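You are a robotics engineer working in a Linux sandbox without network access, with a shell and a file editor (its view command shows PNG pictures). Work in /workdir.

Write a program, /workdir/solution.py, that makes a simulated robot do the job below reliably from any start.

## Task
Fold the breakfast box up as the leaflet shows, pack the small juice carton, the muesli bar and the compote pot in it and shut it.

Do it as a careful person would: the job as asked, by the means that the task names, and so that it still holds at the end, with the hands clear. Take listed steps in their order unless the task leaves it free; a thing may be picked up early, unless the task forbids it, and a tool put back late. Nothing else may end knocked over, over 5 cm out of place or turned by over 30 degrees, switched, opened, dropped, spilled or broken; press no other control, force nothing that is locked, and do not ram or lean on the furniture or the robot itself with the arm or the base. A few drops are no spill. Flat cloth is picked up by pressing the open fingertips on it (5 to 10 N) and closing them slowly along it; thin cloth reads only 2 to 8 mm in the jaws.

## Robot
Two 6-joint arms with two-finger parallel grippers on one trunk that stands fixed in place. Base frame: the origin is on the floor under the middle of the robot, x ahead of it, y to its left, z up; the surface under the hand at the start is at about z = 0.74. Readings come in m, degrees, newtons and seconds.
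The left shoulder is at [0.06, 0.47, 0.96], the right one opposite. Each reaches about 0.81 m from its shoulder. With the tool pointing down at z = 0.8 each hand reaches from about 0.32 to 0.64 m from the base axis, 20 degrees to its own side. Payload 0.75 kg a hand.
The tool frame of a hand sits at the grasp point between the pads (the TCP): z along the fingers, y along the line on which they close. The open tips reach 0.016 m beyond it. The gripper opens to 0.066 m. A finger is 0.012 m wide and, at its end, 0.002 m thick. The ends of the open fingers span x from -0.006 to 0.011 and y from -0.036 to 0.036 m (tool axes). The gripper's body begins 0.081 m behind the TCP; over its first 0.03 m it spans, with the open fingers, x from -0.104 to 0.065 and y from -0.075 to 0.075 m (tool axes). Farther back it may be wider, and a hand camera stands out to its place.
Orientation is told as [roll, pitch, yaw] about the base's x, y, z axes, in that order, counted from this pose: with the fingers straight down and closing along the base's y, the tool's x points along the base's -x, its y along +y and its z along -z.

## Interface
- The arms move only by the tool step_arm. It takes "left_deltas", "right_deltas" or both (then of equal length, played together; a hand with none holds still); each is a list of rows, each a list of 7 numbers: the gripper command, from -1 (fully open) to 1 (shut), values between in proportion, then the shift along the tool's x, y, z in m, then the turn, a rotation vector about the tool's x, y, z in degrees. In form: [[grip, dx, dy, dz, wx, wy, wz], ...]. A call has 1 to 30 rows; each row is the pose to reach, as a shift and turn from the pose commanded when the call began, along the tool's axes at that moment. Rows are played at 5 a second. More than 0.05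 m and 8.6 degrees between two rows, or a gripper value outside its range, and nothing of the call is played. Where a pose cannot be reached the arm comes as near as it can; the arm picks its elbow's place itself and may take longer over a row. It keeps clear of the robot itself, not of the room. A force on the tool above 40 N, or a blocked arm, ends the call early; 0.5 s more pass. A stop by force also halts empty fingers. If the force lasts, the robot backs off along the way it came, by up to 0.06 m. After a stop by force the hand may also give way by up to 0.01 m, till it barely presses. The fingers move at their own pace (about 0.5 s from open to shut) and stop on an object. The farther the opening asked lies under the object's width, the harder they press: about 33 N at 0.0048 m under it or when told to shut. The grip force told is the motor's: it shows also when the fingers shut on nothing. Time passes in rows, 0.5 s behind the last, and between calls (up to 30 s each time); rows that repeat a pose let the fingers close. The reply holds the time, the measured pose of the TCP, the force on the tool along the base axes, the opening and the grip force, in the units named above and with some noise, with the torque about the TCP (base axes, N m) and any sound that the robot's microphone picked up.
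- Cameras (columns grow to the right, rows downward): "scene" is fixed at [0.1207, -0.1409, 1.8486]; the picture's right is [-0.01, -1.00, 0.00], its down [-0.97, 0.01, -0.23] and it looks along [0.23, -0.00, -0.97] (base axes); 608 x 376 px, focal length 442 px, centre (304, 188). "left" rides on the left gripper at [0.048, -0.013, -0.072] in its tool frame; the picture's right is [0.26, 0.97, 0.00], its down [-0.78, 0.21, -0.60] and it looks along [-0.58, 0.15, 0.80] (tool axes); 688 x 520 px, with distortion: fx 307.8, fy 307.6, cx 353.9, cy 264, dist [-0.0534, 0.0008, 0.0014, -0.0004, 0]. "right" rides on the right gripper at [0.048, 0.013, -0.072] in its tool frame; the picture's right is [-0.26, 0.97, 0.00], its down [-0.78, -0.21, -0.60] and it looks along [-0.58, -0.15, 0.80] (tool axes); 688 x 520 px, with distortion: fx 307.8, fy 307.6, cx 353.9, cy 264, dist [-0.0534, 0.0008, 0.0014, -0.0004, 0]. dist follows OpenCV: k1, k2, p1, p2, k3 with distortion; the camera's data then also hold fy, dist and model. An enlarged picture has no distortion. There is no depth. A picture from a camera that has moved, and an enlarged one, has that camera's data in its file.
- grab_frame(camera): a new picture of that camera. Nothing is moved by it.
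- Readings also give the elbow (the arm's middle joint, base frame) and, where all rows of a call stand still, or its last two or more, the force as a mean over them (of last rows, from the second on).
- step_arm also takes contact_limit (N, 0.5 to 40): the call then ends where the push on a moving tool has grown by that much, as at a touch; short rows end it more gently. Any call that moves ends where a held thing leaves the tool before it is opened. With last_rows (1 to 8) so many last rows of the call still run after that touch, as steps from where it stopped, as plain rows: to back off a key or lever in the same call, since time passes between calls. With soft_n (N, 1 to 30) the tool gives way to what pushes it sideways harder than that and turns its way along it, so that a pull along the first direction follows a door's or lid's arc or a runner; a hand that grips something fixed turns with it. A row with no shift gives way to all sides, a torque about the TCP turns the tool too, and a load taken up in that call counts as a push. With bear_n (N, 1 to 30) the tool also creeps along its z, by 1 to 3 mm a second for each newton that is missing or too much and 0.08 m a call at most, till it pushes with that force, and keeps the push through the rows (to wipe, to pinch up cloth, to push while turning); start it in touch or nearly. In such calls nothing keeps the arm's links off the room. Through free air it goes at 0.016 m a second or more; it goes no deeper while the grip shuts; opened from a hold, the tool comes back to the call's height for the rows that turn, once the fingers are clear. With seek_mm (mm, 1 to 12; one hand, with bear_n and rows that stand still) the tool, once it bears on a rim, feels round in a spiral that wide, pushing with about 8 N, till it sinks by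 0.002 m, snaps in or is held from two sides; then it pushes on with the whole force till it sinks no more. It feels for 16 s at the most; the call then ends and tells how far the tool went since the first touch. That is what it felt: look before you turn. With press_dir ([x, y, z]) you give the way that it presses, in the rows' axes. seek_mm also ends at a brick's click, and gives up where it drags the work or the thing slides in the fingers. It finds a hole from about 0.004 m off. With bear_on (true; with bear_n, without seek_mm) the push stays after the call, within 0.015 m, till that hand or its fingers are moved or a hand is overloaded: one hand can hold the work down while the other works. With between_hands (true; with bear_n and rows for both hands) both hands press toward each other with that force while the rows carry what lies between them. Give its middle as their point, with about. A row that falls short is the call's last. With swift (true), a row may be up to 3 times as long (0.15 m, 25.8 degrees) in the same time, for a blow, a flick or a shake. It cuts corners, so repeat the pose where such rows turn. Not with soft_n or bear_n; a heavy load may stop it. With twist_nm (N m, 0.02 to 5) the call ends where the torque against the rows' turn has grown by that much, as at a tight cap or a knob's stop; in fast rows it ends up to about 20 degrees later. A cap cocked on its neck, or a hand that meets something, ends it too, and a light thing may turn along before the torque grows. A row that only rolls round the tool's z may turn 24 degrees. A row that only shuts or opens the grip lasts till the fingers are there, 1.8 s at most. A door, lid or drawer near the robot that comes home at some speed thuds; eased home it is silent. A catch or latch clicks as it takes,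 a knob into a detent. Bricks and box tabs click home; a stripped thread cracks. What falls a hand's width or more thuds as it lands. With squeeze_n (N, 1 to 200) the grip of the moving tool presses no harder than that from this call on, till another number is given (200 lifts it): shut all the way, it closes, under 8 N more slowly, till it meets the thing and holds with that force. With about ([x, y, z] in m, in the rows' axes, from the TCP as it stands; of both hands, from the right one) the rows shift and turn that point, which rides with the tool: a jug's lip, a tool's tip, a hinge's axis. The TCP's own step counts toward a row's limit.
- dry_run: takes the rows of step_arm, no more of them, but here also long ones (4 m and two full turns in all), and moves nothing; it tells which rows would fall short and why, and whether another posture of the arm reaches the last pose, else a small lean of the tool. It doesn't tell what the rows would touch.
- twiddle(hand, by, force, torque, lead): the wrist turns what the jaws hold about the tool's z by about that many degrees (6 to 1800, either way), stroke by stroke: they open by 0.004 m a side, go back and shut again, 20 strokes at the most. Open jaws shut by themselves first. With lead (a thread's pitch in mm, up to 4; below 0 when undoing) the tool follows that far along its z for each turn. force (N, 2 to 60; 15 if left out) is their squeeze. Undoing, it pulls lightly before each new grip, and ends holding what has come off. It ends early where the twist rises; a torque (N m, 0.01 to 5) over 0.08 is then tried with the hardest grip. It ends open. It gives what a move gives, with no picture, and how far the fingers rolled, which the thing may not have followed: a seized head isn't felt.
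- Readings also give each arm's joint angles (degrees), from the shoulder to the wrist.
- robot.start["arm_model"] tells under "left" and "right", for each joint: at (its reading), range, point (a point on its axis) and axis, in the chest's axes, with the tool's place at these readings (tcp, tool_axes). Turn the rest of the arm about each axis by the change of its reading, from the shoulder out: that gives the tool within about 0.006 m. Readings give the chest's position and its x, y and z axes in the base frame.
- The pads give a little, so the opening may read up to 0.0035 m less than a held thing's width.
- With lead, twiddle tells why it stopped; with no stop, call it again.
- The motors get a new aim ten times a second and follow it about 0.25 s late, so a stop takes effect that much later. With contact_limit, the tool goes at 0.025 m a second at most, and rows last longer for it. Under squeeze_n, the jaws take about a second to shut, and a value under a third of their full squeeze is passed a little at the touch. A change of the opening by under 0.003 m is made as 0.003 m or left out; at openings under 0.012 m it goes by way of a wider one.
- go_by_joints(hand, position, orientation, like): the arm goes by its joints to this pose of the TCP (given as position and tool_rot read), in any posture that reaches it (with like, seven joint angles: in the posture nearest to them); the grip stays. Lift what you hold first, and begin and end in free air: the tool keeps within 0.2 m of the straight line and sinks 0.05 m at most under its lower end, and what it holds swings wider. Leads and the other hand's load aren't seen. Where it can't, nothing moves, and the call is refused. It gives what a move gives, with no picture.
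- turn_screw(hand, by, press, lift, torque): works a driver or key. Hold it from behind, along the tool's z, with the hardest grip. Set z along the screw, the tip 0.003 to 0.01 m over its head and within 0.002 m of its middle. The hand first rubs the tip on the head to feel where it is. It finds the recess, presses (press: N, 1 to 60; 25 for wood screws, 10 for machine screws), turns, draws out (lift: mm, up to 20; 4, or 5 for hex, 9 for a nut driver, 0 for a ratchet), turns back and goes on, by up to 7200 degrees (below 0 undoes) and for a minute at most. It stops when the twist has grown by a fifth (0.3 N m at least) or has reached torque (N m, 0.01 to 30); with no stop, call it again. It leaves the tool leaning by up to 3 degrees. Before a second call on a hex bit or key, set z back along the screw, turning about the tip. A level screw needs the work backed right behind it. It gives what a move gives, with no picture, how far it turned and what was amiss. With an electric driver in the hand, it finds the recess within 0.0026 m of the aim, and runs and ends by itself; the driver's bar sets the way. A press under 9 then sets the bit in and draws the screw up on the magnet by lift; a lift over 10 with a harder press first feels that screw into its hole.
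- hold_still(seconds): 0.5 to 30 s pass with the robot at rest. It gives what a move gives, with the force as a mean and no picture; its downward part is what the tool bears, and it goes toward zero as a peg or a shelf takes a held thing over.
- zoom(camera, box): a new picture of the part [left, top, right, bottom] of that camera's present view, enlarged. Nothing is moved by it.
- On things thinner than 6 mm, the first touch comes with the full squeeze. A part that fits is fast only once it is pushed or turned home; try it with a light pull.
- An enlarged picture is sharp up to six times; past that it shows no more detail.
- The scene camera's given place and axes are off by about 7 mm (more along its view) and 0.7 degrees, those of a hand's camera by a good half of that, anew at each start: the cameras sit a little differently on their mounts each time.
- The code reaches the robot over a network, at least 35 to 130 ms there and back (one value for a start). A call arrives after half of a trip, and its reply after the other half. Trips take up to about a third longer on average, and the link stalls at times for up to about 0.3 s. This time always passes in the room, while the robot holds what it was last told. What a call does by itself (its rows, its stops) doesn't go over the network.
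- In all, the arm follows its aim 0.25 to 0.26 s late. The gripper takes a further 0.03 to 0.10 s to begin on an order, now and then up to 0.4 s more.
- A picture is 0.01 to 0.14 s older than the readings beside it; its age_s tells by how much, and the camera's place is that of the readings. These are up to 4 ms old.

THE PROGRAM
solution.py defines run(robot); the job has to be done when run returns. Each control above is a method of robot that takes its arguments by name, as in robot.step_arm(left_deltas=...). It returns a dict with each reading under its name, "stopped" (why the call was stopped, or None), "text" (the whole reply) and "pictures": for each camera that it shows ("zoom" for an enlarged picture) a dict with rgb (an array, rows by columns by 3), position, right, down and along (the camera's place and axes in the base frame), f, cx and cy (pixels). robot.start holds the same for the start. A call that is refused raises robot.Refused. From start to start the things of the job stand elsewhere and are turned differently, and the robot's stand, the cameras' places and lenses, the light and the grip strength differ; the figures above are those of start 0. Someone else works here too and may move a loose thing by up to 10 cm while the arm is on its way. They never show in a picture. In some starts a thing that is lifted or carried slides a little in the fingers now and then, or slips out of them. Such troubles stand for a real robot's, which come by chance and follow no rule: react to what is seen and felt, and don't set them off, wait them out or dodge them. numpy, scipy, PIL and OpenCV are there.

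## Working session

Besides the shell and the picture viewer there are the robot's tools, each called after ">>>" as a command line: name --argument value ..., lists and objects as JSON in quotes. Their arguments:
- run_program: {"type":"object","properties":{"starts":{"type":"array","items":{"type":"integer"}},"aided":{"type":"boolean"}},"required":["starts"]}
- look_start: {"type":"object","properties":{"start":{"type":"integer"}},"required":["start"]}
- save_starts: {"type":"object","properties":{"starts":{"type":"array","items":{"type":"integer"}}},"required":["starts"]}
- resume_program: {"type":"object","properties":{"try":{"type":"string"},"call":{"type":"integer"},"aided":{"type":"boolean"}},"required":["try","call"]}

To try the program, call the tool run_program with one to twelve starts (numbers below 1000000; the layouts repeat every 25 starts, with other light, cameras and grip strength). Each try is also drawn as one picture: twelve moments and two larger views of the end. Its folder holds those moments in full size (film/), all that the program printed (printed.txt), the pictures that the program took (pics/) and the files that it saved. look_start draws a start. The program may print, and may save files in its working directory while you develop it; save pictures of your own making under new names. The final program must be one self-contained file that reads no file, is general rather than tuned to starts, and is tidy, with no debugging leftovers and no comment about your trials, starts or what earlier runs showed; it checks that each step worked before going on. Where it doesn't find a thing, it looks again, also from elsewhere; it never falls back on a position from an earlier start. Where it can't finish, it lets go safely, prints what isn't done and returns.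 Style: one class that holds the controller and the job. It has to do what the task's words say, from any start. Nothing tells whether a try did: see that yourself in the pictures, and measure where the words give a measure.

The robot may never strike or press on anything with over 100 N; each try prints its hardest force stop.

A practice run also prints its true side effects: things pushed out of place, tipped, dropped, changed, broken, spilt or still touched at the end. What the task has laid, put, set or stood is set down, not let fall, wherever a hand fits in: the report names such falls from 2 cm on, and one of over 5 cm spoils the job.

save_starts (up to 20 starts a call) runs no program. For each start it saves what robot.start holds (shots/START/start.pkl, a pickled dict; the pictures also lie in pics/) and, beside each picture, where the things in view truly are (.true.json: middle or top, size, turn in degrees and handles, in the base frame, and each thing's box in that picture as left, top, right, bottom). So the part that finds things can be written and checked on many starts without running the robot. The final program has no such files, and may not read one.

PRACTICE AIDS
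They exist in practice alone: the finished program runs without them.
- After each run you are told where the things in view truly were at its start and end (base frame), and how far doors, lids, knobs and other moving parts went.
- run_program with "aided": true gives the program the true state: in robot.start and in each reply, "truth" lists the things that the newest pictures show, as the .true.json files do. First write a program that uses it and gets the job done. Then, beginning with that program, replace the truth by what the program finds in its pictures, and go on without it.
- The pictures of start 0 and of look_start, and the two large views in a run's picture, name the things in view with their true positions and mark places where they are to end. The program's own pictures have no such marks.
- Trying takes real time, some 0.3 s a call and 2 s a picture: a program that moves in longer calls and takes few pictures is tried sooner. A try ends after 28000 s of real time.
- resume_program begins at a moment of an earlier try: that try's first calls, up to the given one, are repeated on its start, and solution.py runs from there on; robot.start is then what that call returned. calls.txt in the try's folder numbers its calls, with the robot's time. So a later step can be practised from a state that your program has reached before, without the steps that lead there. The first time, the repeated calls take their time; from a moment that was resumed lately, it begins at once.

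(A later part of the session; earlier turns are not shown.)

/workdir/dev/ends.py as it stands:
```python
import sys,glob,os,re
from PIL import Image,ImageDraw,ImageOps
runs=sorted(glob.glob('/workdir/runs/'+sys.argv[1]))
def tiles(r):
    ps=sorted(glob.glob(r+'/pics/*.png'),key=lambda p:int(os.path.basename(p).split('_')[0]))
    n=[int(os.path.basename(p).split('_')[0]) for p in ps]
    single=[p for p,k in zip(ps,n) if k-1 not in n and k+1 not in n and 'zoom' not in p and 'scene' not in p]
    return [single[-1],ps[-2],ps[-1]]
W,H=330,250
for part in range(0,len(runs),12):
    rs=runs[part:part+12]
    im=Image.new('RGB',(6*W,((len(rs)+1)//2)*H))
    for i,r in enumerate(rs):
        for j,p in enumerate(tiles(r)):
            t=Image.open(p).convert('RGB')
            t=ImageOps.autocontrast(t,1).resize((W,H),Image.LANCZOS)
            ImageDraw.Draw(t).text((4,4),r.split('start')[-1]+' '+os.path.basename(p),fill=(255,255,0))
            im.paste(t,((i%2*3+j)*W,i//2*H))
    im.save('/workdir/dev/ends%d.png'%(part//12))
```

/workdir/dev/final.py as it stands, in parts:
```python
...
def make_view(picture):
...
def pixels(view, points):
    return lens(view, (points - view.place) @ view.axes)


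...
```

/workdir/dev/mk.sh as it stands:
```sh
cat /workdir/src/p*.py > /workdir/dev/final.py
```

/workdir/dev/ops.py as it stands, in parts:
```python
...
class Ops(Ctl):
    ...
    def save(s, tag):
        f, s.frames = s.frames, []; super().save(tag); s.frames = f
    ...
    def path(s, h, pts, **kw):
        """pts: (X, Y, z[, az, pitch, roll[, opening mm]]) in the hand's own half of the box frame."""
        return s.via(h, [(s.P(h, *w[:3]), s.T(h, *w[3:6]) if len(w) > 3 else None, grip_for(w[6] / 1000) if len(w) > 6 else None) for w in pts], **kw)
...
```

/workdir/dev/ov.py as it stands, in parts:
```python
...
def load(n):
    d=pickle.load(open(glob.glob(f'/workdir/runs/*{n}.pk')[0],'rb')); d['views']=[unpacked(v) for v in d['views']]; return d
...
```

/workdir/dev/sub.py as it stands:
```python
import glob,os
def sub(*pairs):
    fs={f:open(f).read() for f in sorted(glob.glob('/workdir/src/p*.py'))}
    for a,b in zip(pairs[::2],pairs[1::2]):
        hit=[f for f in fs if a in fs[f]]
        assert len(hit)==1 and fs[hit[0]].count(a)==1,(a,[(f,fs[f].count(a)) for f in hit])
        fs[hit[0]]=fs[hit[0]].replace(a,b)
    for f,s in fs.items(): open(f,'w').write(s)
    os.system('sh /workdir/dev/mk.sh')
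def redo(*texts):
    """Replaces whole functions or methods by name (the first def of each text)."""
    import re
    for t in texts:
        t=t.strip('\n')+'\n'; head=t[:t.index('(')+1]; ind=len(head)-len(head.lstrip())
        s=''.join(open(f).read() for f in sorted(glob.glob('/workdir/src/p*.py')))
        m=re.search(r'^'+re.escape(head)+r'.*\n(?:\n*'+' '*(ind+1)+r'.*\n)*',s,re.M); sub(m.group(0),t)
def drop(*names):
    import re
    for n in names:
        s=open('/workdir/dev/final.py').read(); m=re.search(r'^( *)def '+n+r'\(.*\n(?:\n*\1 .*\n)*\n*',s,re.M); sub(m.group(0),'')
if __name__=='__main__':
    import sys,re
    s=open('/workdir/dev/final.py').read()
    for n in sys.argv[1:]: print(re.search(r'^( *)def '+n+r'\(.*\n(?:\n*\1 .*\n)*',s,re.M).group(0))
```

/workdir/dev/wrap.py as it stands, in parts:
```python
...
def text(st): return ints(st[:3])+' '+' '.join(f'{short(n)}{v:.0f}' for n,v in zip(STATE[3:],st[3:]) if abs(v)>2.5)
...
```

View /workdir/runs/092_start515/film.png

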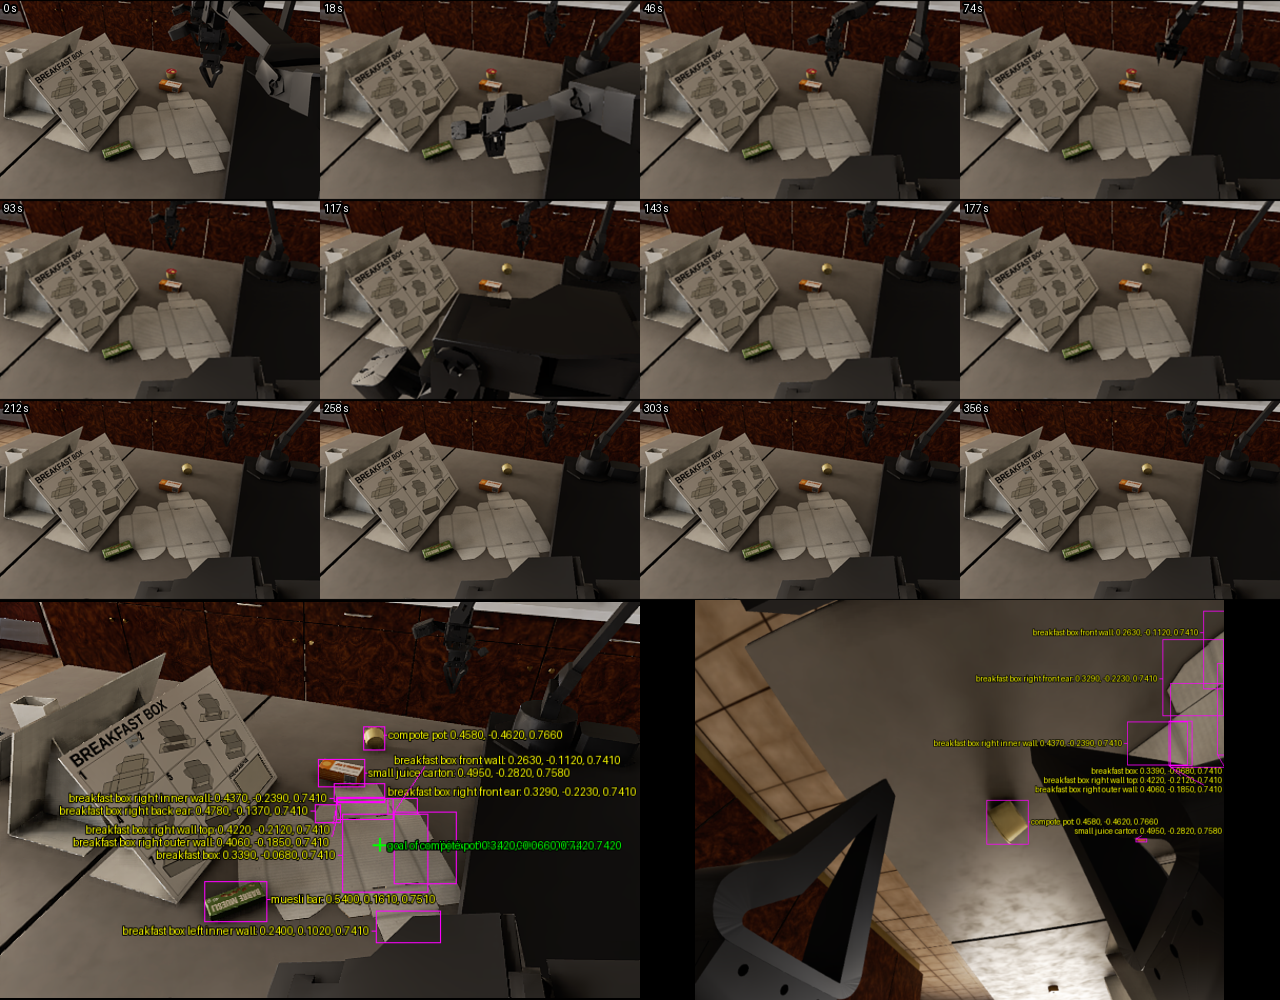

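```bash
cd /workdir; ls runs/092_start515 runs/092_start515/pics | head -80; sed -n 60,100p runs/092_start515/calls.txt | cut -c1-200; cat src/p2_vision.py | sed -n '/^def article_points/,$p' | head -5; grep -n "^def \|^[A-Z_, ]* = " src/p1_geometry.py src/p2_vision.py | cut -c1-150
```

```text
runs/092_start515:
calls.txt
film
film.png
pics
printed.txt
solution.py

runs/092_start515/pics:
000_left.json
000_left.png
000_right.json
000_right.png
000_scene.json
000_scene.png
006_scene.json
006_scene.png
008_zoom.json
008_zoom.png
012_left.json
012_left.png
015_left.json
015_left.png
019_left.json
019_left.png
023_left.json
023_left.png
026_left.json
026_left.png
030_left.json
030_left.png
032_left.json
032_left.png
038_right.json
038_right.png
042_right.json
042_right.png
045_right.json
045_right.png
049_right.json
049_right.png
053_right.json
053_right.png
056_right.json
056_right.png
059_right.json
059_right.png
062_zoom.json
062_zoom.png
064_left.json
064_left.png
065_right.json
065_right.png
067_left.json
067_left.png
068_right.json
068_right.png
069_scene.json
069_scene.png
071_scene.json
071_scene.png
073_zoom.json
073_zoom.png
074_left.json
074_left.png
075_right.json
075_right.png
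079_right.json
079_right.png
082_right.json
082_right.png
106_zoom.json
106_zoom.png
107_left.json
107_left.png
108_right.json
108_right.png
110_scene.json
110_scene.png
111_zoom.json
60 87.5 s step_arm
61 87.6 s zoom
62 87.7 s grab_frame
63 87.8 s grab_frame
64 92.7 s step_arm
65 93.8 s hold_still
66 93.9 s grab_frame
67 95.2 s step_arm
68 96.2 s hold_still
69 96.3 s grab_frame
70 97.2 s step_arm
71 98.3 s step_arm
72 100.1 s step_arm
73 101.7 s hold_still
74 102.6 s step_arm
75 103.4 s step_arm
76 104.5 s step_arm
77 107.3 s step_arm
78 108.1 s step_arm
79 109.3 s step_arm
80 110.5 s step_arm
81 111.2 s step_arm
82 112.0 s go_by_joints
83 113.6 s hold_still
84 114.4 s step_arm
85 115.7 s step_arm
86 116.9 s step_arm
87 117.8 s step_arm
88 118.6 s go_by_joints
89 118.7 s zoom
90 118.8 s grab_frame
91 118.9 s grab_frame
92 122.2 s step_arm
93 122.3 s grab_frame
94 122.4 s zoom
95 122.5 s zoom
96 124.6 s step_arm
97 125.7 s hold_still
98 125.8 s grab_frame
99 127.6 s step_arm
100 128.6 s hold_still
src/p1_geometry.py:17:HANDS = ("left", "right")
src/p1_geometry.py:18:SIDE = {"left": -1.0, "right": 1.0}
src/p1_geometry.py:19:OTHER = {"left": "right", "right": "left"}
src/p1_geometry.py:20:TABLE, TABLE_LENGTH = 0.74, 1.21
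src/p1_geometry.py:21:PLATE = np.array(list(product((-0.2, 0.174), (-0.6, 0.6), (0.79, 0.84))))  # the plate that carries the arms
src/p1_geometry.py:22:AHEAD, UP = np.array([1.0, 0.0, 0.0]), np.array([0.0, 0.0, 1.0])
src/p1_geometry.py:23:DOWNWARD = np.diag([-1.0, 1.0, -1.0])
src/p1_geometry.py:24:FLANGE = np.array([[0.0, 0.0, 1.0], [0.0, 1.0, 0.0], [-1.0, 0.0, 0.0]])
src/p1_geometry.py:25:UPPER_ARM, FOREARM, WRIST, ELBOW_BEND = 0.3059, 0.300, 0.1998, 11.31
src/p1_geometry.py:26:JOINT_RANGE = np.array([[-175, 175], [-104, 70], [14, 176], [-175, 175], [-105, 126], [-175, 175]])
src/p1_geometry.py:27:LEAST_BEND = 14  # a straighter wrist has to spin to follow a path
src/p1_geometry.py:28:LEAST_REACH = 0.17  # with the wrist nearer to the shoulder, forces are read far too high
src/p1_geometry.py:29:JOINT_LAG = np.array([0.12, 0.73, 0.42, 0.19, 0.24, 0.16])  # how far friction keeps a joint behind its command
src/p1_geometry.py:30:JOINT_STIFFNESS = np.array([86.0, 190.0, 190.0, 30.0, 80.0, 8.0])  # N m per radian
src/p1_geometry.py:31:TIP = np.array([0.003, 0.0, 0.016])  # between the fingertips, in the tool frame
src/p1_geometry.py:32:OPEN = 66.0
src/p1_geometry.py:34:HAND_BLOCKS = [(-20, 20, -75, 75, 92, 120), (25, 65, -26, 26, 88, 115), (-104, -55, -22, 22, 100, 145),
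src/p1_geometry.py:37:FINGER_SECTIONS = [(0, -3, 8.5, 1), (18, -12, 11.5, 9), (36, -20, 14.5, 17), (54, -29, 17.5, 24), (66, -36, 29, 25),
src/p1_geometry.py:39:FINGER_PIECES = 2 * len(FINGER_SECTIONS) - 2
src/p1_geometry.py:42:def turn(vector):
src/p1_geometry.py:46:def turn_of(matrix):
src/p1_geometry.py:50:def about(axis, angle):
src/p1_geometry.py:62:def cos(angle):
src/p1_geometry.py:66:def sin(angle):
src/p1_geometry.py:70:def angle_of(x, y):
src/p1_geometry.py:74:def wrap(angle):
src/p1_geometry.py:78:def unit(vector):
src/p1_geometry.py:82:def shoulder(hand):
src/p1_geometry.py:86:def arm(hand, q):
src/p1_geometry.py:96:def tip_pose(hand, q):
src/p1_geometry.py:101:def joints_for(hand, tcp, axes, near=None):
src/p1_geometry.py:118:def jacobian(hand, q):
src/p1_geometry.py:128:def sag(hand, q):
src/p1_geometry.py:139:def hand_pieces(gap):
src/p1_geometry.py:147:def hand_points(gap):
src/p1_geometry.py:152:def arm_pieces(hand, q):
src/p1_geometry.py:158:def headroom(tip, axes, gap):
src/p1_geometry.py:164:def distance_to(tip, axes, gap, points):
src/p1_geometry.py:170:def clearance(tip, axes, gap, obstacles):
src/p1_geometry.py:178:CARD = 1.6
src/p1_geometry.py:179:GOODS = {"bar": (100, 40, 18), "juice": (105, 47, 33), "pot": (58, 58, 35)}
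src/p1_geometry.py:182:def blank_panels():
src/p1_geometry.py:206:PANELS = blank_panels()
src/p1_geometry.py:207:NAMES = list(PANELS)
src/p1_geometry.py:208:STATE = ["x", "y", "yaw"] + NAMES[1:]  # the box's place in mm, its heading and the angles of its creases
src/p1_geometry.py:209:SLOTS = [[(side * x, end * y) for x, y in ((100, 18.8), (100, 43.3), (103.7, 43.3), (103.7, 18.8))]
src/p1_geometry.py:213:def panel_map():
src/p1_geometry.py:221:PANEL_MAP = panel_map()
src/p1_geometry.py:224:def panel_at(points):
src/p1_geometry.py:229:def blank_edges(step=5.0):
src/p1_geometry.py:249:EDGES = blank_edges()
src/p1_geometry.py:250:GRID = np.array(list(product(range(-222, 223, 12), range(-114, 283, 12), [0.0])))
src/p1_geometry.py:251:GRID = GRID[panel_at(GRID) >= 0]
src/p1_geometry.py:254:def carried_by(*creases):
src/p1_geometry.py:263:def panel_frames(states):
src/p1_geometry.py:274:def placed(frames, panel, points):
src/p1_geometry.py:279:def box_points(state):
src/p1_geometry.py:283:def article_points(name, article):
src/p1_geometry.py:290:def find_table_ends(views):
src/p1_geometry.py:301:def leaflet_points(place):
src/p1_geometry.py:305:def on_leaflet(places, across, up):
src/p2_vision.py:3:DIRECTIONS = 12
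src/p2_vision.py:6:def make_view(picture):
src/p2_vision.py:18:def lens(view, points):
src/p2_vision.py:31:def pixels(view, points):
src/p2_vision.py:35:def frame_around(view, points):
src/p2_vision.py:43:def sample(image, at, border=cv2.BORDER_REPLICATE):
src/p2_vision.py:48:def is_free(view, at):
src/p2_vision.py:52:def hide(view, pieces, margin):
src/p2_vision.py:67:def edge_maps(view, reach):
src/p2_vision.py:83:def unhidden(view, frames, points):
src/p2_vision.py:95:def edge_pixels(view, frames, chosen):
src/p2_vision.py:102:def edge_weights(view, states, frames, chosen, points, along):
src/p2_vision.py:114:def edge_support(view, at, along, slack):
src/p2_vision.py:122:def edge_score(views, states, chosen, slack, rigid=False):
src/p2_vision.py:134:def nearest_edges(view, at, normal, reach, signed=False):
src/p2_vision.py:149:def robust_step(slopes, offsets, reach, prior, pull, noise):
src/p2_vision.py:159:def shown_edges(view, states, frames):
src/p2_vision.py:168:def edge_tally(view, state):
src/p2_vision.py:179:def refine_box(views, expected, leeway):
src/p2_vision.py:201:def search_place(score, state, shift, swing):
src/p2_vision.py:222:def search_box(views, state, panels, shift, swing):
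src/p2_vision.py:229:def search_crease(views, state, name, low, high, panels):
src/p2_vision.py:238:def track_box(views, state, creases, shift):
src/p2_vision.py:254:def sight_blank(view, axes, origin, reaches):
src/p2_vision.py:280:def plane_pixels(view, xs, ys, height):
src/p2_vision.py:284:def tint(view, name):
src/p2_vision.py:302:def article_patterns(name, yaw, foot, cell):
src/p2_vision.py:328:def find_article(view, name, low, high, cell):
src/p2_vision.py:357:def find_leaflet(view):
```

```bash
cd /workdir; sed -n '1,66p;280,372p' src/p2_vision.py; sed -n '158,176p;279,290p' src/p1_geometry.py; python - <<'EOF'
import json,glob
f=sorted(glob.glob('/workdir/shots/0/**/*scene.true.json',recursive=True))
for t in json.load(open(f[0])):
    if 'pot' in t['name'] or 'juice' in t['name'] or 'muesli' in t['name']: print(t)
EOF
ls runs/092_start515/pics | grep png | sed -n '30,60p' | tr '\n' ' '
```

```text
# ---------------------------------------------------------------------------------------------------- pictures

DIRECTIONS = 12


def make_view(picture):
    left, _, right = np.linalg.svd(np.array([picture["right"], picture["down"], picture["along"]], float).T)
    rgb = np.asarray(picture["rgb"], np.float32)
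    gray = np.log(cv2.GaussianBlur(rgb.mean(2), (0, 0), 0.8) + 8)
    return SimpleNamespace(rgb=rgb, gray=gray,
                           grain=np.median(np.abs(np.gradient(gray, axis=1))[gray >= np.median(gray)]),
                           place=np.array(picture["position"], float), axes=left @ right, dist=picture.get("dist"),
                           focal=np.array([picture["f"], picture.get("fy", picture["f"])]),
                           centre=np.array([picture["cx"], picture["cy"]]) - 0.5,
                           free=np.ones(rgb.shape[:2], np.uint8), maps={})


def lens(view, points):
    """Pixels of points given in the camera's frame; what lies behind the camera falls outside the picture."""
    depth = np.maximum(points[..., 2], 1e-3)
    x, y = points[..., 0] / depth, points[..., 1] / depth
    if view.dist is not None:
        k1, k2, p1, p2, k3 = view.dist
        x, y = np.clip(x, -2, 2), np.clip(y, -2, 2)
        r = np.minimum(x * x + y * y, 4)
        x, y = x * k + 2 * p1 * x * y + p2 * (r + 2 * x * x), y * k + p1 * (r + 2 * y * y) + 2 * p2 * x * y
    return np.stack([x, y], -1) * view.focal + view.centre


def pixels(view, points):
    return lens(view, (points - view.place) @ view.axes)


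def frame_around(view, points):
    """The part of the picture (left, top, right, bottom) that holds these points with some room around them."""
    at, size = pixels(view, points), np.array(view.gray.shape[::-1])
    half = size / 2 * min(((np.ptp(at, axis=0) + 36) / size).max(), 1)
    middle = np.clip((at.min(0) + at.max(0)) / 2, half, size - half)
    return np.r_[middle - half, middle + half].astype(int).tolist()


def sample(image, at, border=cv2.BORDER_REPLICATE):
    at = np.clip(at, -9999, 9999).astype(np.float32)
    return cv2.remap(image, at[..., 0], at[..., 1], cv2.INTER_LINEAR, borderMode=border)


def is_free(view, at):
    return sample(view.free, at, cv2.BORDER_CONSTANT) > 0


def hide(view, pieces, margin):
    """Marks what these convex bodies cover, and the picture's rim, as not to be used."""
    covered = np.zeros_like(view.free)
    covered[[0, -1]] = covered[:, [0, -1]] = 1
    share = np.linspace(0, 0.5, 4)[:, None, None, None]
    for corners in pieces:
        points = ((corners[:, None] * share + corners * (1 - share)).reshape(-1, 3) - view.place) @ view.axes
        points = points[points[:, 2] > 0.012]
        if len(points) > 2:
            hull = cv2.convexHull(np.clip(lens(view, points), -9999, 9999).astype(np.int32))
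            cv2.fillConvexPoly(covered, hull, 1)
            cv2.polylines(covered, [hull], True, 1, 2 * margin)
    view.free[cv2.dilate(covered, np.ones((5, 5), np.uint8)) > 0] = 0


def plane_pixels(view, xs, ys, height):
    return pixels(view, np.stack(np.meshgrid(xs, ys, [height]), -1)[:, :, 0])


def tint(view, name):
    """How much each pixel has the colour of this article: green, orange or red."""
    usable = view.rgb[view.free > 0]
    pale = usable[(np.ptp(usable, axis=1) < 0.42 * usable.max(1)) & (usable.sum(1) >= np.median(usable.sum(1)))]
    white = np.median(pale, 0) + 1 if len(pale) else np.ones(3)
    red, green, blue = np.moveaxis(cv2.GaussianBlur(view.rgb, (0, 0), 0.6) * (white.mean() / white), -1, 0)
    if name == "bar":
        return np.clip((green - np.maximum(red, blue)) / (green + 12) / 0.08 - 0.5, 0, 1).astype(np.float32)
    hue = (green - blue) / np.maximum(red - blue, 1)
    hue = np.where(view.rgb[..., 0] > 225, np.minimum(hue, 0.6), hue)  # orange that is lit too brightly looks yellow
    if name == "pot":
        fits = np.interp(hue, [0.1, 0.22], [1, 0]) * np.interp((red - green) / (red + 12), [0.18, 0.3], [0, 1])
    else:
        fits = (np.interp(hue, [0.1, 0.22, 0.62, 0.76], [0, 1, 1, 0])
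                * np.interp((red - blue) / (red + 12), [0.3, 0.45], [0, 1]))
    return fits.astype(np.float32)


def article_patterns(name, yaw, foot, cell):
    """In the plane of an article's top: where its colour is due (above 0) and where not; the same for brightness."""
    length, width, _ = GOODS[name]
    half = int((np.hypot(length, width) / 2 + 14 + np.abs(foot).max()) / cell)
    x, y = np.meshgrid(*[np.arange(-half, half + 1) * cell] * 2)

    def outside(share):
        dx, dy = x - share * foot[0], y - share * foot[1]
        u, v = dx * cos(yaw) + dy * sin(yaw), dy * cos(yaw) - dx * sin(yaw)
        edge = np.hypot(u, v) - 28 if name == "pot" else np.maximum(np.abs(u) - length / 2, np.abs(v) - width / 2)
        return u, v, edge

    def spread(area):
        return (area / area.sum()).astype(np.float32)

    u, v, edge = outside(0)
    top = np.clip(0.5 - edge / cell, 0, 1)
    body = edge if name == "pot" else np.min([outside(share)[2] for share in np.linspace(0, 1, 5)], 0)
    around = spread(np.clip(body / cell + 0.5, 0, 1) * (body < 14))
    colour = spread(top) - 1.5 * around
    if name == "juice":
        white = top * (u > -19.5) * ((v < 1) | (v > 19))
        colour = spread(top * (u < -19.5) + 0.4 * (1 - top) * (body < 0)) - 0.7 * spread(white) - around
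    return colour, spread(top * (edge > -14)) - spread((1 - top) * (edge < 14)), spread(top)


def find_article(view, name, low, high, cell):
    """The best match for an article with its middle between these corners, on a grid of this many mm."""
    height, rim = GOODS[name][2], int(110 / cell)
    xs, ys = (np.arange(-rim, (b - a) * 1000 / cell + rim) * cell / 1000 + a for a, b in zip(low, high))
    at = plane_pixels(view, xs, ys, TABLE + height / 1000)
    free = is_free(view, at).astype(np.float32)
    colour, red = sample(tint(view, name), at) * free, sample(view.rgb[..., 0], at) * free
    bright = np.clip(red / (cv2.dilate(cv2.blur(red, (int(15 / cell),) * 2), np.ones((rim, rim))) + 1) * 2.5 - 1, 0, 1)
    if name != "juice":
        disc = cv2.getStructuringElement(cv2.MORPH_ELLIPSE, (int(24 / cell) | 1,) * 2)
        colour = cv2.morphologyEx(colour, cv2.MORPH_CLOSE, disc)

    def match(yaw, middle):
        foot = (view.place[:2] - middle) * height / (view.place[2] - TABLE)
        coloured, lit, top = article_patterns(name, yaw, foot, cell)
        scores = cv2.filter2D(colour, -1, coloured)
        if name == "juice":
            scores *= 0.6 + 0.8 * cv2.filter2D(bright, -1, lit)
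        _, score, _, (column, row) = cv2.minMaxLoc(scores[rim:-rim, rim:-rim])
        shown = (cv2.getRectSubPix(free, top.shape, (column + rim, row + rim)) * top).sum()
        return SimpleNamespace(place=np.array([xs[column + rim], ys[row + rim]]), yaw=yaw, score=score, shown=shown)

    best = match(0, np.add(low, high) / 2)
    if name != "pot":
        for turns in (np.arange(0, 360, 20), np.arange(0, 360, 15), np.arange(-9, 10, 3), (-1.5, 0, 1.5)):
            best = max([match(best.yaw + angle, best.place) for angle in turns], key=lambda found: found.score)
    return best


def find_leaflet(view):
    """The place (mm) and heading of the leaflet's foot, found by its outline and its grid, or None."""
    shares = np.linspace(0.02, 0.98, 20)
    lines = ([(420 * share - 210, up, 1, 0) for up in (0, 92, 178, 263, 297) for share in shares]
             + [(across, 263 * share, 0, 1) for across in (-210, -68, 68, 210) for share in shares])
    across, up, rightward, upward = np.transpose(lines)

    def score(places, step):
        at = pixels(view, on_leaflet(places, across, up))
        along = pixels(view, on_leaflet(places, across + rightward, up + upward)) - at
        return edge_support(view, at, along, (step + 2) / 1000 / np.linalg.norm(view.place - [0.7, 0.1, 0.87])).mean(1)

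    place = search_place(score, np.array([620.0, 80, -90]), 200, 20)
    return place if score(place[None], 3)[0] > 0.22 else None


def headroom(tip, axes, gap):
    """How far (mm) the hand keeps from the robot's plate and, its fingertips aside, from the table."""
    pieces = hand_pieces(gap) @ axes.T + tip
    return 1000 * min(pieces[4:, :, 2].min() - TABLE - 0.003, (pieces - PLATE[-1])[..., ::2].max(2).min() - 0.003)


def distance_to(tip, axes, gap, points):
    """How far (mm) the hand keeps from these points."""
    pieces, points = hand_pieces(gap), (points - tip) @ axes
    return 1000 * np.maximum(pieces.min(1)[:, None] - points, points - pieces.max(1)[:, None]).max(2).min()


def clearance(tip, axes, gap, obstacles):
    """How far (mm) the hand keeps from these points, the plate and the table."""
    room = min(headroom(tip, axes, gap), 1000 * (tip[2] - TABLE))
    return min(distance_to(tip, axes, gap, obstacles), room) if room > 0 else room - 100


# ---------------------------------------------------------------------------------------------------- the things
def box_points(state):
    return placed(panel_frames(state), np.r_[panel_at(GRID), EDGES.panel[::3]], np.r_[GRID, EDGES.place[::3]])[0]


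def article_points(name, article):
    shares = np.array(list(product(np.linspace(-0.5, 0.5, 9), np.linspace(-0.5, 0.5, 5), (0.5, 1))))
    if name == "pot":
        shares[:, :2] = unit(shares[:, :2]) * np.abs(shares[:, :2]).max(1, keepdims=True)
    return shares * GOODS[name] @ about(2, article.yaw).T / 1000 + np.r_[article.place, TABLE]


def find_table_ends(views):
079_right.png 082_right.png 106_zoom.png 107_left.png 108_right.png 110_scene.png 111_zoom.png 112_zoom.png 115_right.png 118_right.png 122_right.png 126_right.png 129_right.png 134_left.png 137_left.png 141_left.png 144_left.png 148_left.png 151_zoom.png 152_left.png 153_right.png 155_scene.png 156_zoom.png 157_zoom.png 160_right.png 163_right.png 167_right.png 170_right.png 173_right.png 178_left.png 181_left.png Traceback (most recent call last):
  File "<stdin>", line 4, in <module>
TypeError: string indices must be integers, not 'str'
```

```bash
cd /workdir; grep -l "left the tool\|has left the hand\|not in the hand" runs/0[7-9]*/printed.txt runs/0[7-9]*/log.txt 2>/dev/null; grep -h -A6 "^X.*left the tool" runs/0[7-9]*/log.txt | grep -E "^X" | cut -c100-220; cat dev/mont.py
```

```text
runs/081_start208/printed.txt
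runs/081_start222/printed.txt
runs/085_start302/printed.txt
runs/092_start515/printed.txt
runs/076_start30/log.txt
runs/076_start33/log.txt
runs/078_start49/log.txt
runs/079_start103/log.txt
runs/091_start209/log.txt
ow the measured  ['clear_goods:1172', 'pick_up:1133', 'move:818']
ow the measured  ['clear_goods:1197', 'pick_up:1153', 'move:828']
ow the measured  ['clear_goods:1197', 'park:1178', 'play:811']
ow the measured  ['clear_goods:1273', 'park:1253', 'play:849']
import sys,glob,os
from PIL import Image,ImageDraw,ImageOps
# usage: mont.py cols run:lo-hi ...
cols=int(sys.argv[1]); ps=[]
for a in sys.argv[2:]:
    r,rng=a.split(':')
    for part in rng.split(','):
        lo,hi=(map(int,part.split('-')) if '-' in part else (int(part),)*2)
        ps+=[p for p in sorted(glob.glob('/workdir/runs/'+r+'/pics/*.png')) if lo<=int(os.path.basename(p).split('_')[0])<=hi]
W=min(1600//cols,640);H=W*3//4
im=Image.new('RGB',(cols*W,-(-len(ps)//cols)*H))
for i,p in enumerate(ps):
    t=ImageOps.autocontrast(Image.open(p).convert('RGB'),1).point(lambda v:255*(v/255)**0.7); t.thumbnail((W,H),Image.LANCZOS)
    ImageDraw.Draw(t).text((4,4),p.split('start')[-1].replace('/pics/',' '),fill=(255,255,0)); im.paste(t,(i%cols*W,i//cols*H))
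im.save('/workdir/dev/a.png'); print(len(ps))
```

```bash
cd /workdir; python - <<'EOF'
import json,glob,sys
sys.path.insert(0,'dev')
from final import *
f=sorted(glob.glob('/workdir/shots/0/**/*scene.true.json',recursive=True))
d=json.load(open(f[0])); print(d.keys())
for k,v in d.items():
    if isinstance(v,list):
        for t in v:
            if isinstance(t,dict) and any(w in t['name'] for w in('pot','juice','muesli')): print(t)
from PIL import Image,ImageDraw
ims=[]
for n,P in [('079_right',(0.528,-0.396,0.757)),('082_right',(0.528,-0.396,0.757))]+[(n,(0.458,-0.462,0.766)) for n in '108_right 110_scene 111_zoom 115_right 118_right 122_right'.split()]:
    j=json.load(open(f'runs/092_start515/pics/{n}.json')); im=Image.open(f'runs/092_start515/pics/{n}.png').convert('RGB')
    v=make_view(dict(j,rgb=np.array(im))); c=pixels(v,np.array(P)); r=v.focal[0]*0.075/np.linalg.norm(v.place-P)
    t=im.crop((int(c[0]-r),int(c[1]-r),int(c[0]+r),int(c[1]+r))).resize((300,300),Image.LANCZOS).point(lambda v:255*(v/255)**0.7); ImageDraw.Draw(t).text((3,3),n); ims.append(t)
o=Image.new('RGB',(1200,600))
for i,t in enumerate(ims): o.paste(t,(i%4*300,i//4*300))
o.save('dev/a.png')
EOF
for r in 076_start30 076_start33 078_start49 079_start103 091_start209; do echo $r; grep -B1 -A25 -E "^X.*(left the|not in the hand)" runs/$r/log.txt | grep -E "^A|^X" | head -2| cut -c1-110; done
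```

```text
dict_keys(['time_s', 'things'])
{'name': 'small juice carton', 'centre': [0.383, -0.514, 0.756], 'size': [0.105, 0.047, 0.033], 'yaw': -114.0, 'tilt': 0, 'foot_top_z': [0.74, 0.773], 'box': [422, 174, 470, 204]}
{'name': 'muesli bar', 'centre': [0.317, 0.365, 0.749], 'size': [0.1, 0.04, 0.018], 'yaw': -145.0, 'tilt': 0, 'foot_top_z': [0.74, 0.758], 'box': [79, 200, 111, 234]}
{'name': 'compote pot', 'centre': [0.611, -0.245, 0.757], 'size': [0.058, 0.058, 0.035], 'yaw': 164.0, 'tilt': 0, 'foot_top_z': [0.74, 0.775], 'box': [325, 92, 348, 116]}
076_start30
X RuntimeError stopped in row 3 (right hand): the held thing left the tool; the commanded pose is now the meas
A 10 scene juice 0.81 (344,-252) ('err', '(-5,1)', 0, 0.74, 0)
076_start33
X RuntimeError the bar is not in the hand ['clear_goods:1172', 'pick_up:1135']
078_start49
X RuntimeError stopped in row 3 (right hand): the held thing left the tool; the commanded pose is now the meas
A 15 scene juice 0.98 (482,-402) ('err', '(-4,0)', 0, 0.74, 0)
079_start103
X RuntimeError the juice is not in the hand ['pack:1235', 'pick_up:1177']
A 40 scene juice 0.51 (461,-456) ('err', '(8,11)', 4, 0.74, 0)
091_start209
X RuntimeError stopped in row 7 (right hand): the held thing left the tool; the commanded pose is now the meas
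A 8 scene juice 0.90 (332,-519) ('err', '(-4,0)', -1, 0.74, 0)
```

View /workdir/dev/a.png

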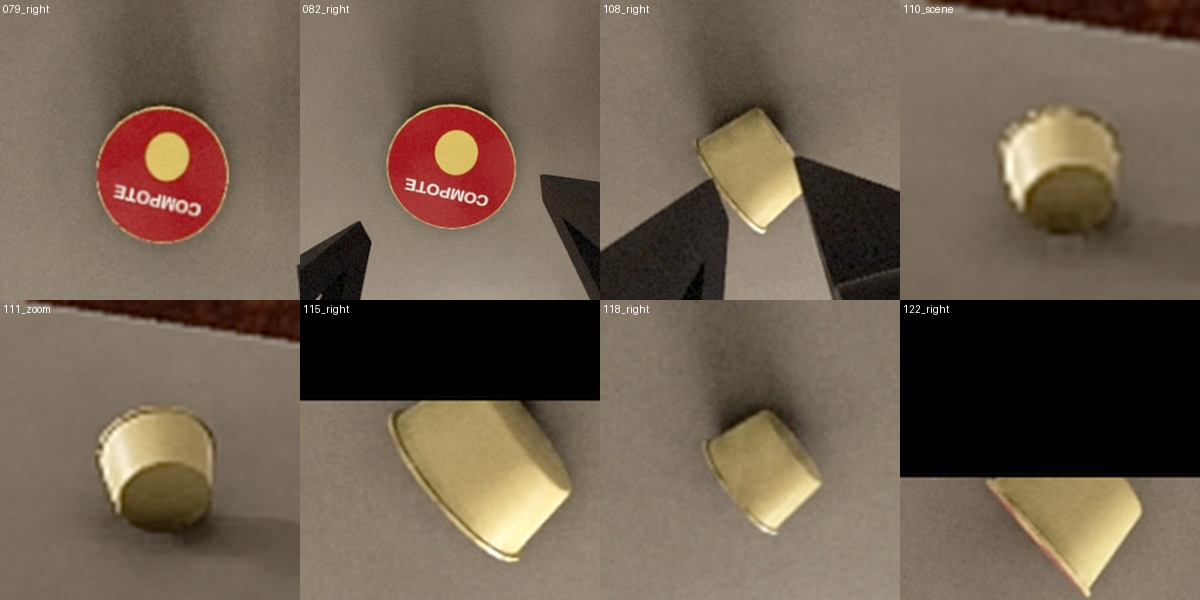

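```bash
cd /workdir; python dev/sub.py edge_maps edge_support search_place about unit on_leaflet; python dev/ends.py '092*'
```

```text
def edge_maps(view, reach):
    """For each direction, how much more than around it a pixel has an edge within reach (pixels)."""
    if 0 not in view.maps:
        gx, gy = (cv2.Sobel(view.gray, cv2.CV_32F, 1 - k, k) / 8 for k in (0, 1))
        thin = cv2.Canny((gx * 4000).astype(np.int16), (gy * 4000).astype(np.int16), 28, 56, L2gradient=True) > 0
        power = gx * gx + gy * gy
        strength, heading = thin * view.free * power / (power + 0.025 ** 2), angle_of(gy, -gx)
        view.maps[0] = [strength * np.clip(1.8 - np.abs((heading - k * 180 / DIRECTIONS + 90) % 180 - 90) / 12, 0, 1)
                        for k in range(DIRECTIONS)]
    if reach not in view.maps:
        near = [cv2.blur(cv2.dilate(edges, np.ones((reach | 1, reach | 1), np.uint8)), (reach | 1, reach | 1))
                for edges in view.maps[0]]
        view.maps[reach] = np.array([(a - 0.8 * cv2.blur(a, (4 * reach + 17,) * 2)) * view.free for a in near])
    return view.maps[reach]

def edge_support(view, at, along, slack):
    """How far the picture bears out edges at these pixels in these directions, within slack (radians)."""
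    maps = edge_maps(view, min((3, 5, 9, 15, 25), key=lambda reach: abs(reach - 2 * slack * view.focal[0])))
    direction = np.round(angle_of(along[..., 0], along[..., 1]) * DIRECTIONS / 180).astype(int) % DIRECTIONS
    column, row = (np.clip(at[..., k] + 0.5, 0, maps.shape[2 - k] - 1).astype(int) for k in (0, 1))
    return maps[direction, row, column]

def search_place(score, state, shift, swing):
    """The place and heading within shift (mm) and swing of the state's that scores best, from coarse to fine."""
    step, seeds = min(max(shift / 6, 3.0), 14.0), [state]
    while True:
        moves = np.arange(-np.ceil(shift / step), np.ceil(shift / step) + 1) * step
        turns = np.arange(-np.ceil(swing / step * 3), np.ceil(swing / step * 3) + 1) * step / 3
        grid = np.zeros((len(moves) ** 2, len(state)))
        grid[:, :2] = list(product(moves, moves))
        groups = [seed + grid + np.eye(len(state))[2] * angle for seed in seeds for angle in turns]
        if len(grid) < 200:
            groups = [np.vstack(groups[k:k + len(turns)]) for k in range(0, len(groups), len(turns))]
        scores = np.concatenate([score(group, step) for group in groups])
        states, seeds = np.vstack(groups), []
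        if step <= 3:
            return states[scores.argmax()]
        for _ in range(10 if step > 8 else 3):
            seeds.append(states[scores.argmax()])
            scores[(np.abs(states - seeds[-1])[:, :3] * [1, 1, 3]).max(1) < 1.5 * step] = -np.inf
        shift, swing, step = step, step / 3, step / 2

def about(axis, angle):
    """Rotation about x, y or z (0, 1, 2); an array of angles gives an array of matrices."""
    angle = np.radians(angle)
    i, j = (axis + 1) % 3, (axis + 2) % 3
    matrix = np.zeros(np.shape(angle) + (3, 3))
    matrix[..., axis, axis] = 1
    matrix[..., i, i] = matrix[..., j, j] = np.cos(angle)
    matrix[..., j, i] = np.sin(angle)
    matrix[..., i, j] = -np.sin(angle)
    return matrix

def unit(vector):
    return vector / (np.linalg.norm(vector, axis=-1, keepdims=True) + 1e-12)

def on_leaflet(places, across, up):
    """Points (m) on the face of the leaflet, which leans back: places by points."""
    points = np.c_[across, up * cos(62), up * sin(62)] @ about(2, places[:, 2]).transpose(0, 2, 1)
    return (points + places[:, None] * [1, 1, 0]) / 1000 + TABLE * UP
```

View /workdir/dev/ends0.png

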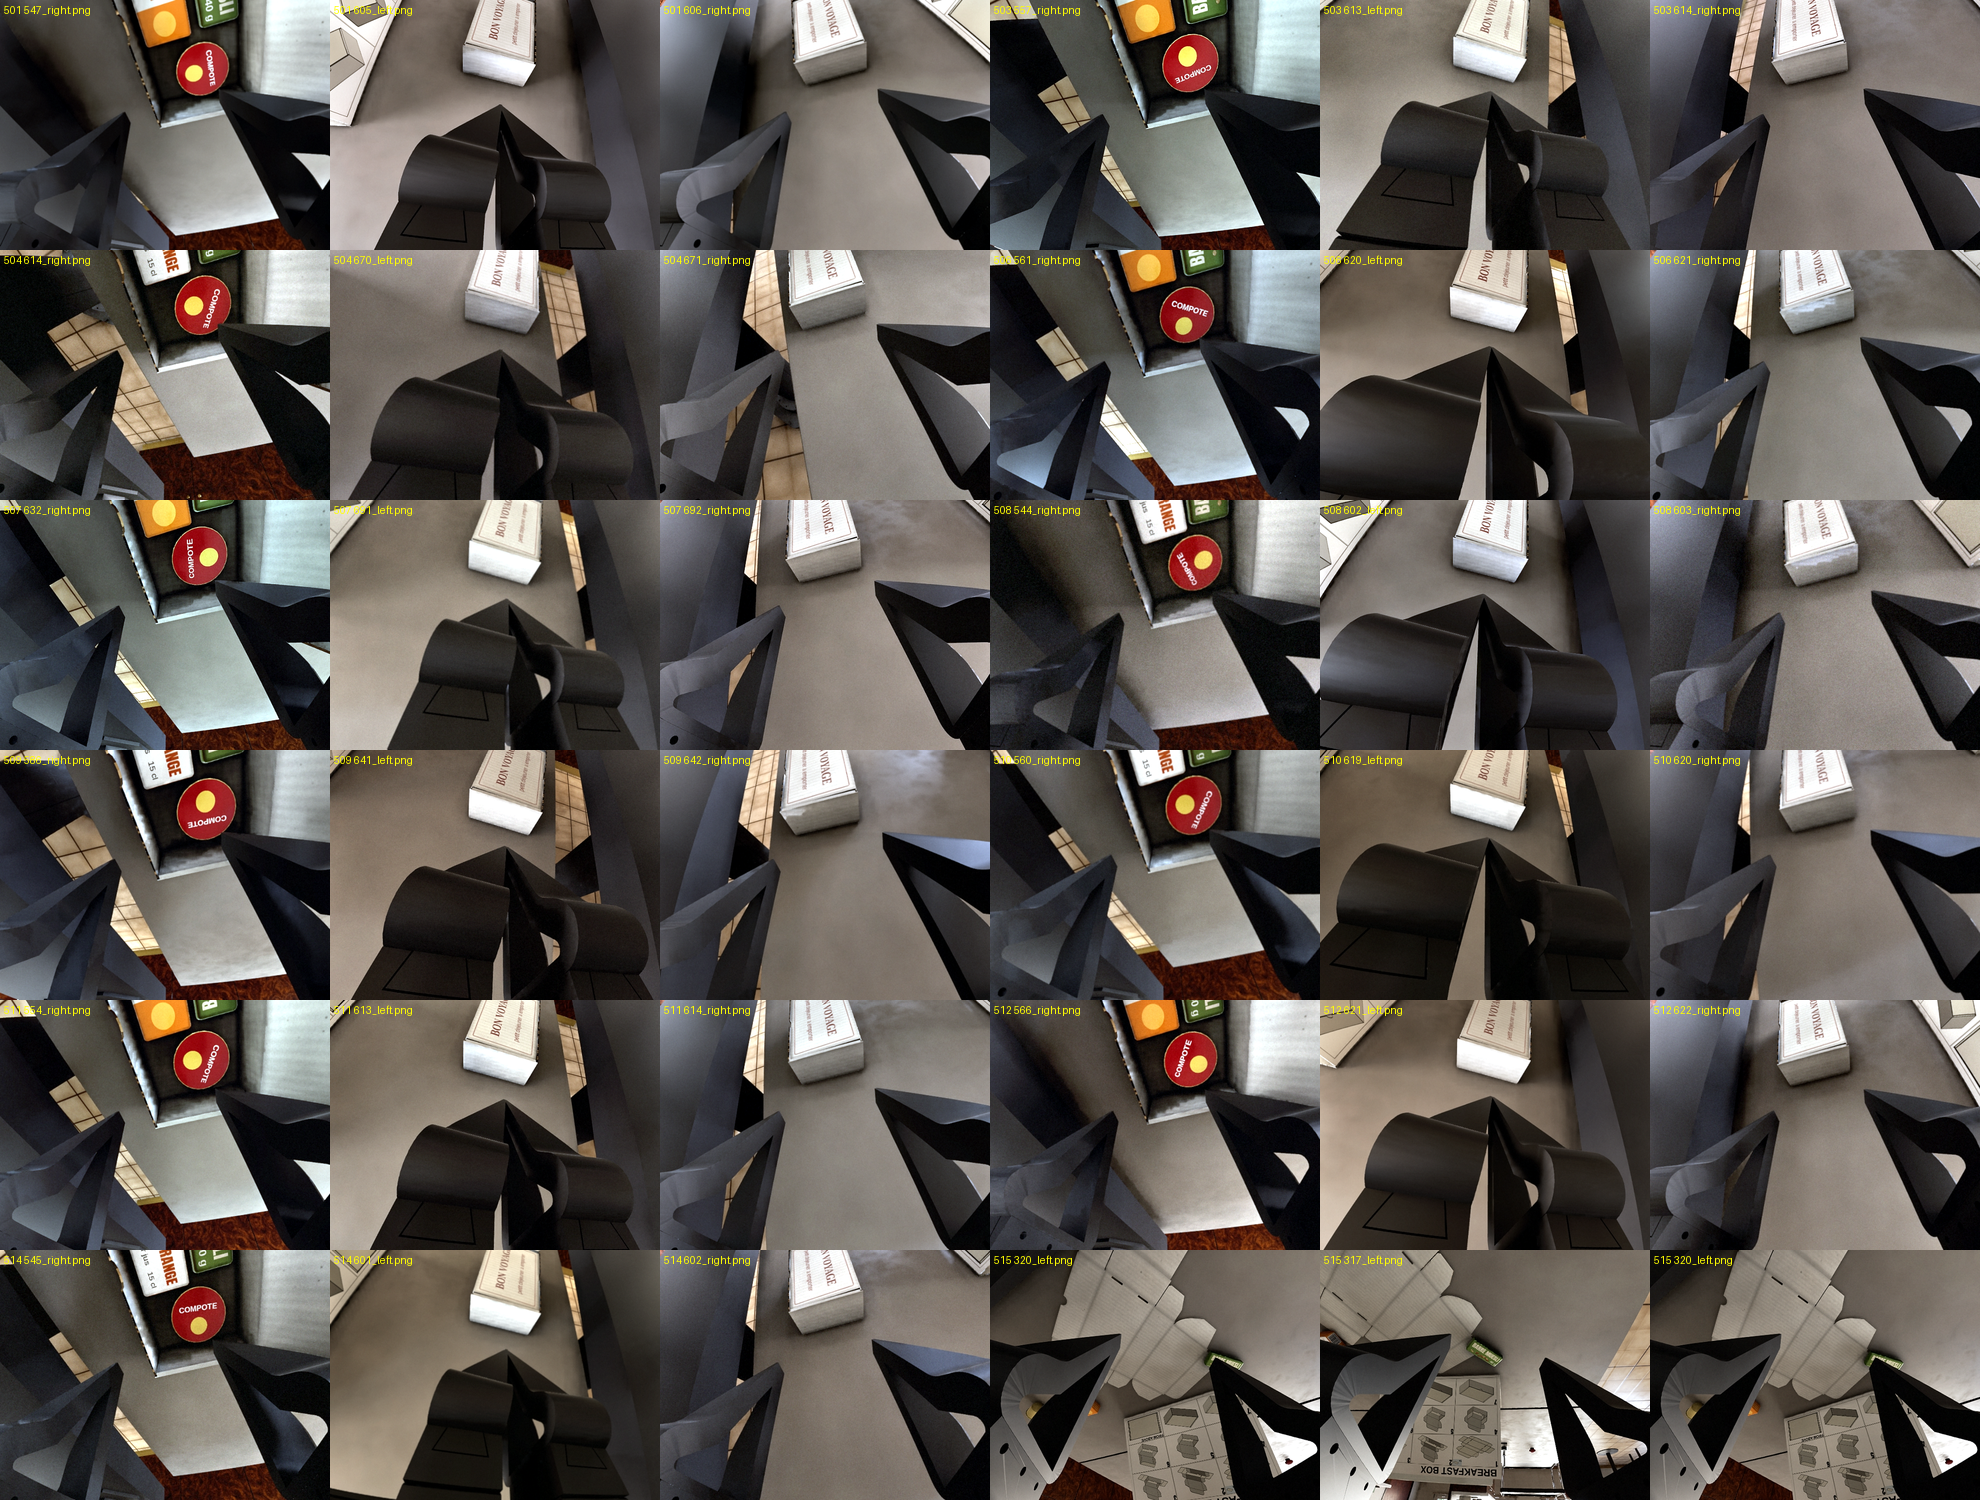

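```bash
cd /workdir; cat > /tmp/g.py <<'EOF'
import json,glob,sys
sys.path.insert(0,'dev')
from final import *
from PIL import Image,ImageDraw
def load(p):
    return make_view(dict(json.load(open(p+'.json')),rgb=np.array(Image.open(p+'.png').convert('RGB'))))
ims=[]
print(sorted(glob.glob('runs/083_start302/pics/*right.png'))[-9:])
for n in '108_right 110_scene 111_zoom 115_right 118_right'.split():
    P=(0.458,-0.462,0.766)
    view=v=load(f'runs/092_start515/pics/{n}'); c=pixels(v,np.array(P)); r=v.focal[0]*0.075/np.linalg.norm(v.place-P)
    usable = view.rgb[view.free > 0]
    pale = usable[(np.ptp(usable, axis=1) < 0.42 * usable.max(1)) & (usable.sum(1) >= np.median(usable.sum(1)))]
    white = np.median(pale, 0) + 1
    red, green, blue = np.moveaxis(cv2.GaussianBlur(view.rgb, (0, 0), 0.6) * (white.mean() / white), -1, 0)
    hue = (green - blue) / np.maximum(red - blue, 1); sat=(red-blue)/(red+12)
    m=np.zeros(hue.shape,bool); m[max(int(c[1]-r*.6),0):int(c[1]+r*.7),int(c[0]-r*.7):int(c[0]+r*.7)]=True
    k=m&(sat>0.13); k=cv2.erode(k.astype(np.uint8),np.ones((3,3)))>0
    print(n,white,'hue',np.percentile(hue[k],[2,10,50,90,98]).round(2),'sat',np.percentile(sat[k],[2,10,50,90,98]).round(2),'bg',np.percentile(sat[m&(sat<.13)],[50,90]).round(2))
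    if n=='118_right':
        k=(sat>.15)&~m; print('other',np.percentile(hue[k],[2,10,30,50,70,90,98]).round(2),np.percentile(sat[k],[10,50,90]).round(2))
EOF
python /tmp/g.py; python dev/mont.py 3 083_start302:590-660 | tail -1; cat dev/ends.py
```

```text
['runs/083_start302/pics/744_right.png', 'runs/083_start302/pics/747_right.png', 'runs/083_start302/pics/768_right.png', 'runs/083_start302/pics/786_right.png', 'runs/083_start302/pics/789_right.png', 'runs/083_start302/pics/792_right.png', 'runs/083_start302/pics/795_right.png', 'runs/083_start302/pics/798_right.png', 'runs/083_start302/pics/819_right.png']
108_right [111.  97.  81.] hue [0.53 0.67 0.84 0.91 1.1 ] sat [0.16 0.2  0.34 0.39 0.44] bg [0.04 0.1 ]
110_scene [110.  97.  82.] hue [0.59 0.66 0.75 0.85 0.95] sat [0.16 0.22 0.37 0.53 0.56] bg [0.06 0.11]
111_zoom [119. 106.  91.] hue [0.51 0.56 0.73 0.81 0.92] sat [0.15 0.16 0.38 0.52 0.55] bg [0.08 0.11]
115_right [145. 133. 116.] hue [0.41 0.59 0.76 0.85 1.05] sat [0.14 0.18 0.39 0.42 0.48] bg [0.12 0.13]
118_right [126. 113.  96.] hue [0.49 0.59 0.79 0.88 1.06] sat [0.15 0.18 0.36 0.41 0.44] bg [0.06 0.1 ]
other [0.16 0.25 0.34 0.5  0.53 0.61 0.77] [0.18 0.29 0.65]
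20
import sys,glob,os,re
from PIL import Image,ImageDraw,ImageOps
runs=sorted(glob.glob('/workdir/runs/'+sys.argv[1]))
def tiles(r):
    ps=sorted(glob.glob(r+'/pics/*.png'),key=lambda p:int(os.path.basename(p).split('_')[0]))
    n=[int(os.path.basename(p).split('_')[0]) for p in ps]
    single=[p for p,k in zip(ps,n) if k-1 not in n and k+1 not in n and 'zoom' not in p and 'scene' not in p]
    return [single[-1],ps[-2],ps[-1]]
W,H=330,250
for part in range(0,len(runs),12):
    rs=runs[part:part+12]
    im=Image.new('RGB',(6*W,((len(rs)+1)//2)*H))
    for i,r in enumerate(rs):
        for j,p in enumerate(tiles(r)):
            t=Image.open(p).convert('RGB')
            t=ImageOps.autocontrast(t,1).resize((W,H),Image.LANCZOS)
            ImageDraw.Draw(t).text((4,4),r.split('start')[-1]+' '+os.path.basename(p),fill=(255,255,0))
            im.paste(t,((i%2*3+j)*W,i//2*H))
    im.save('/workdir/dev/ends%d.png'%(part//12))
```

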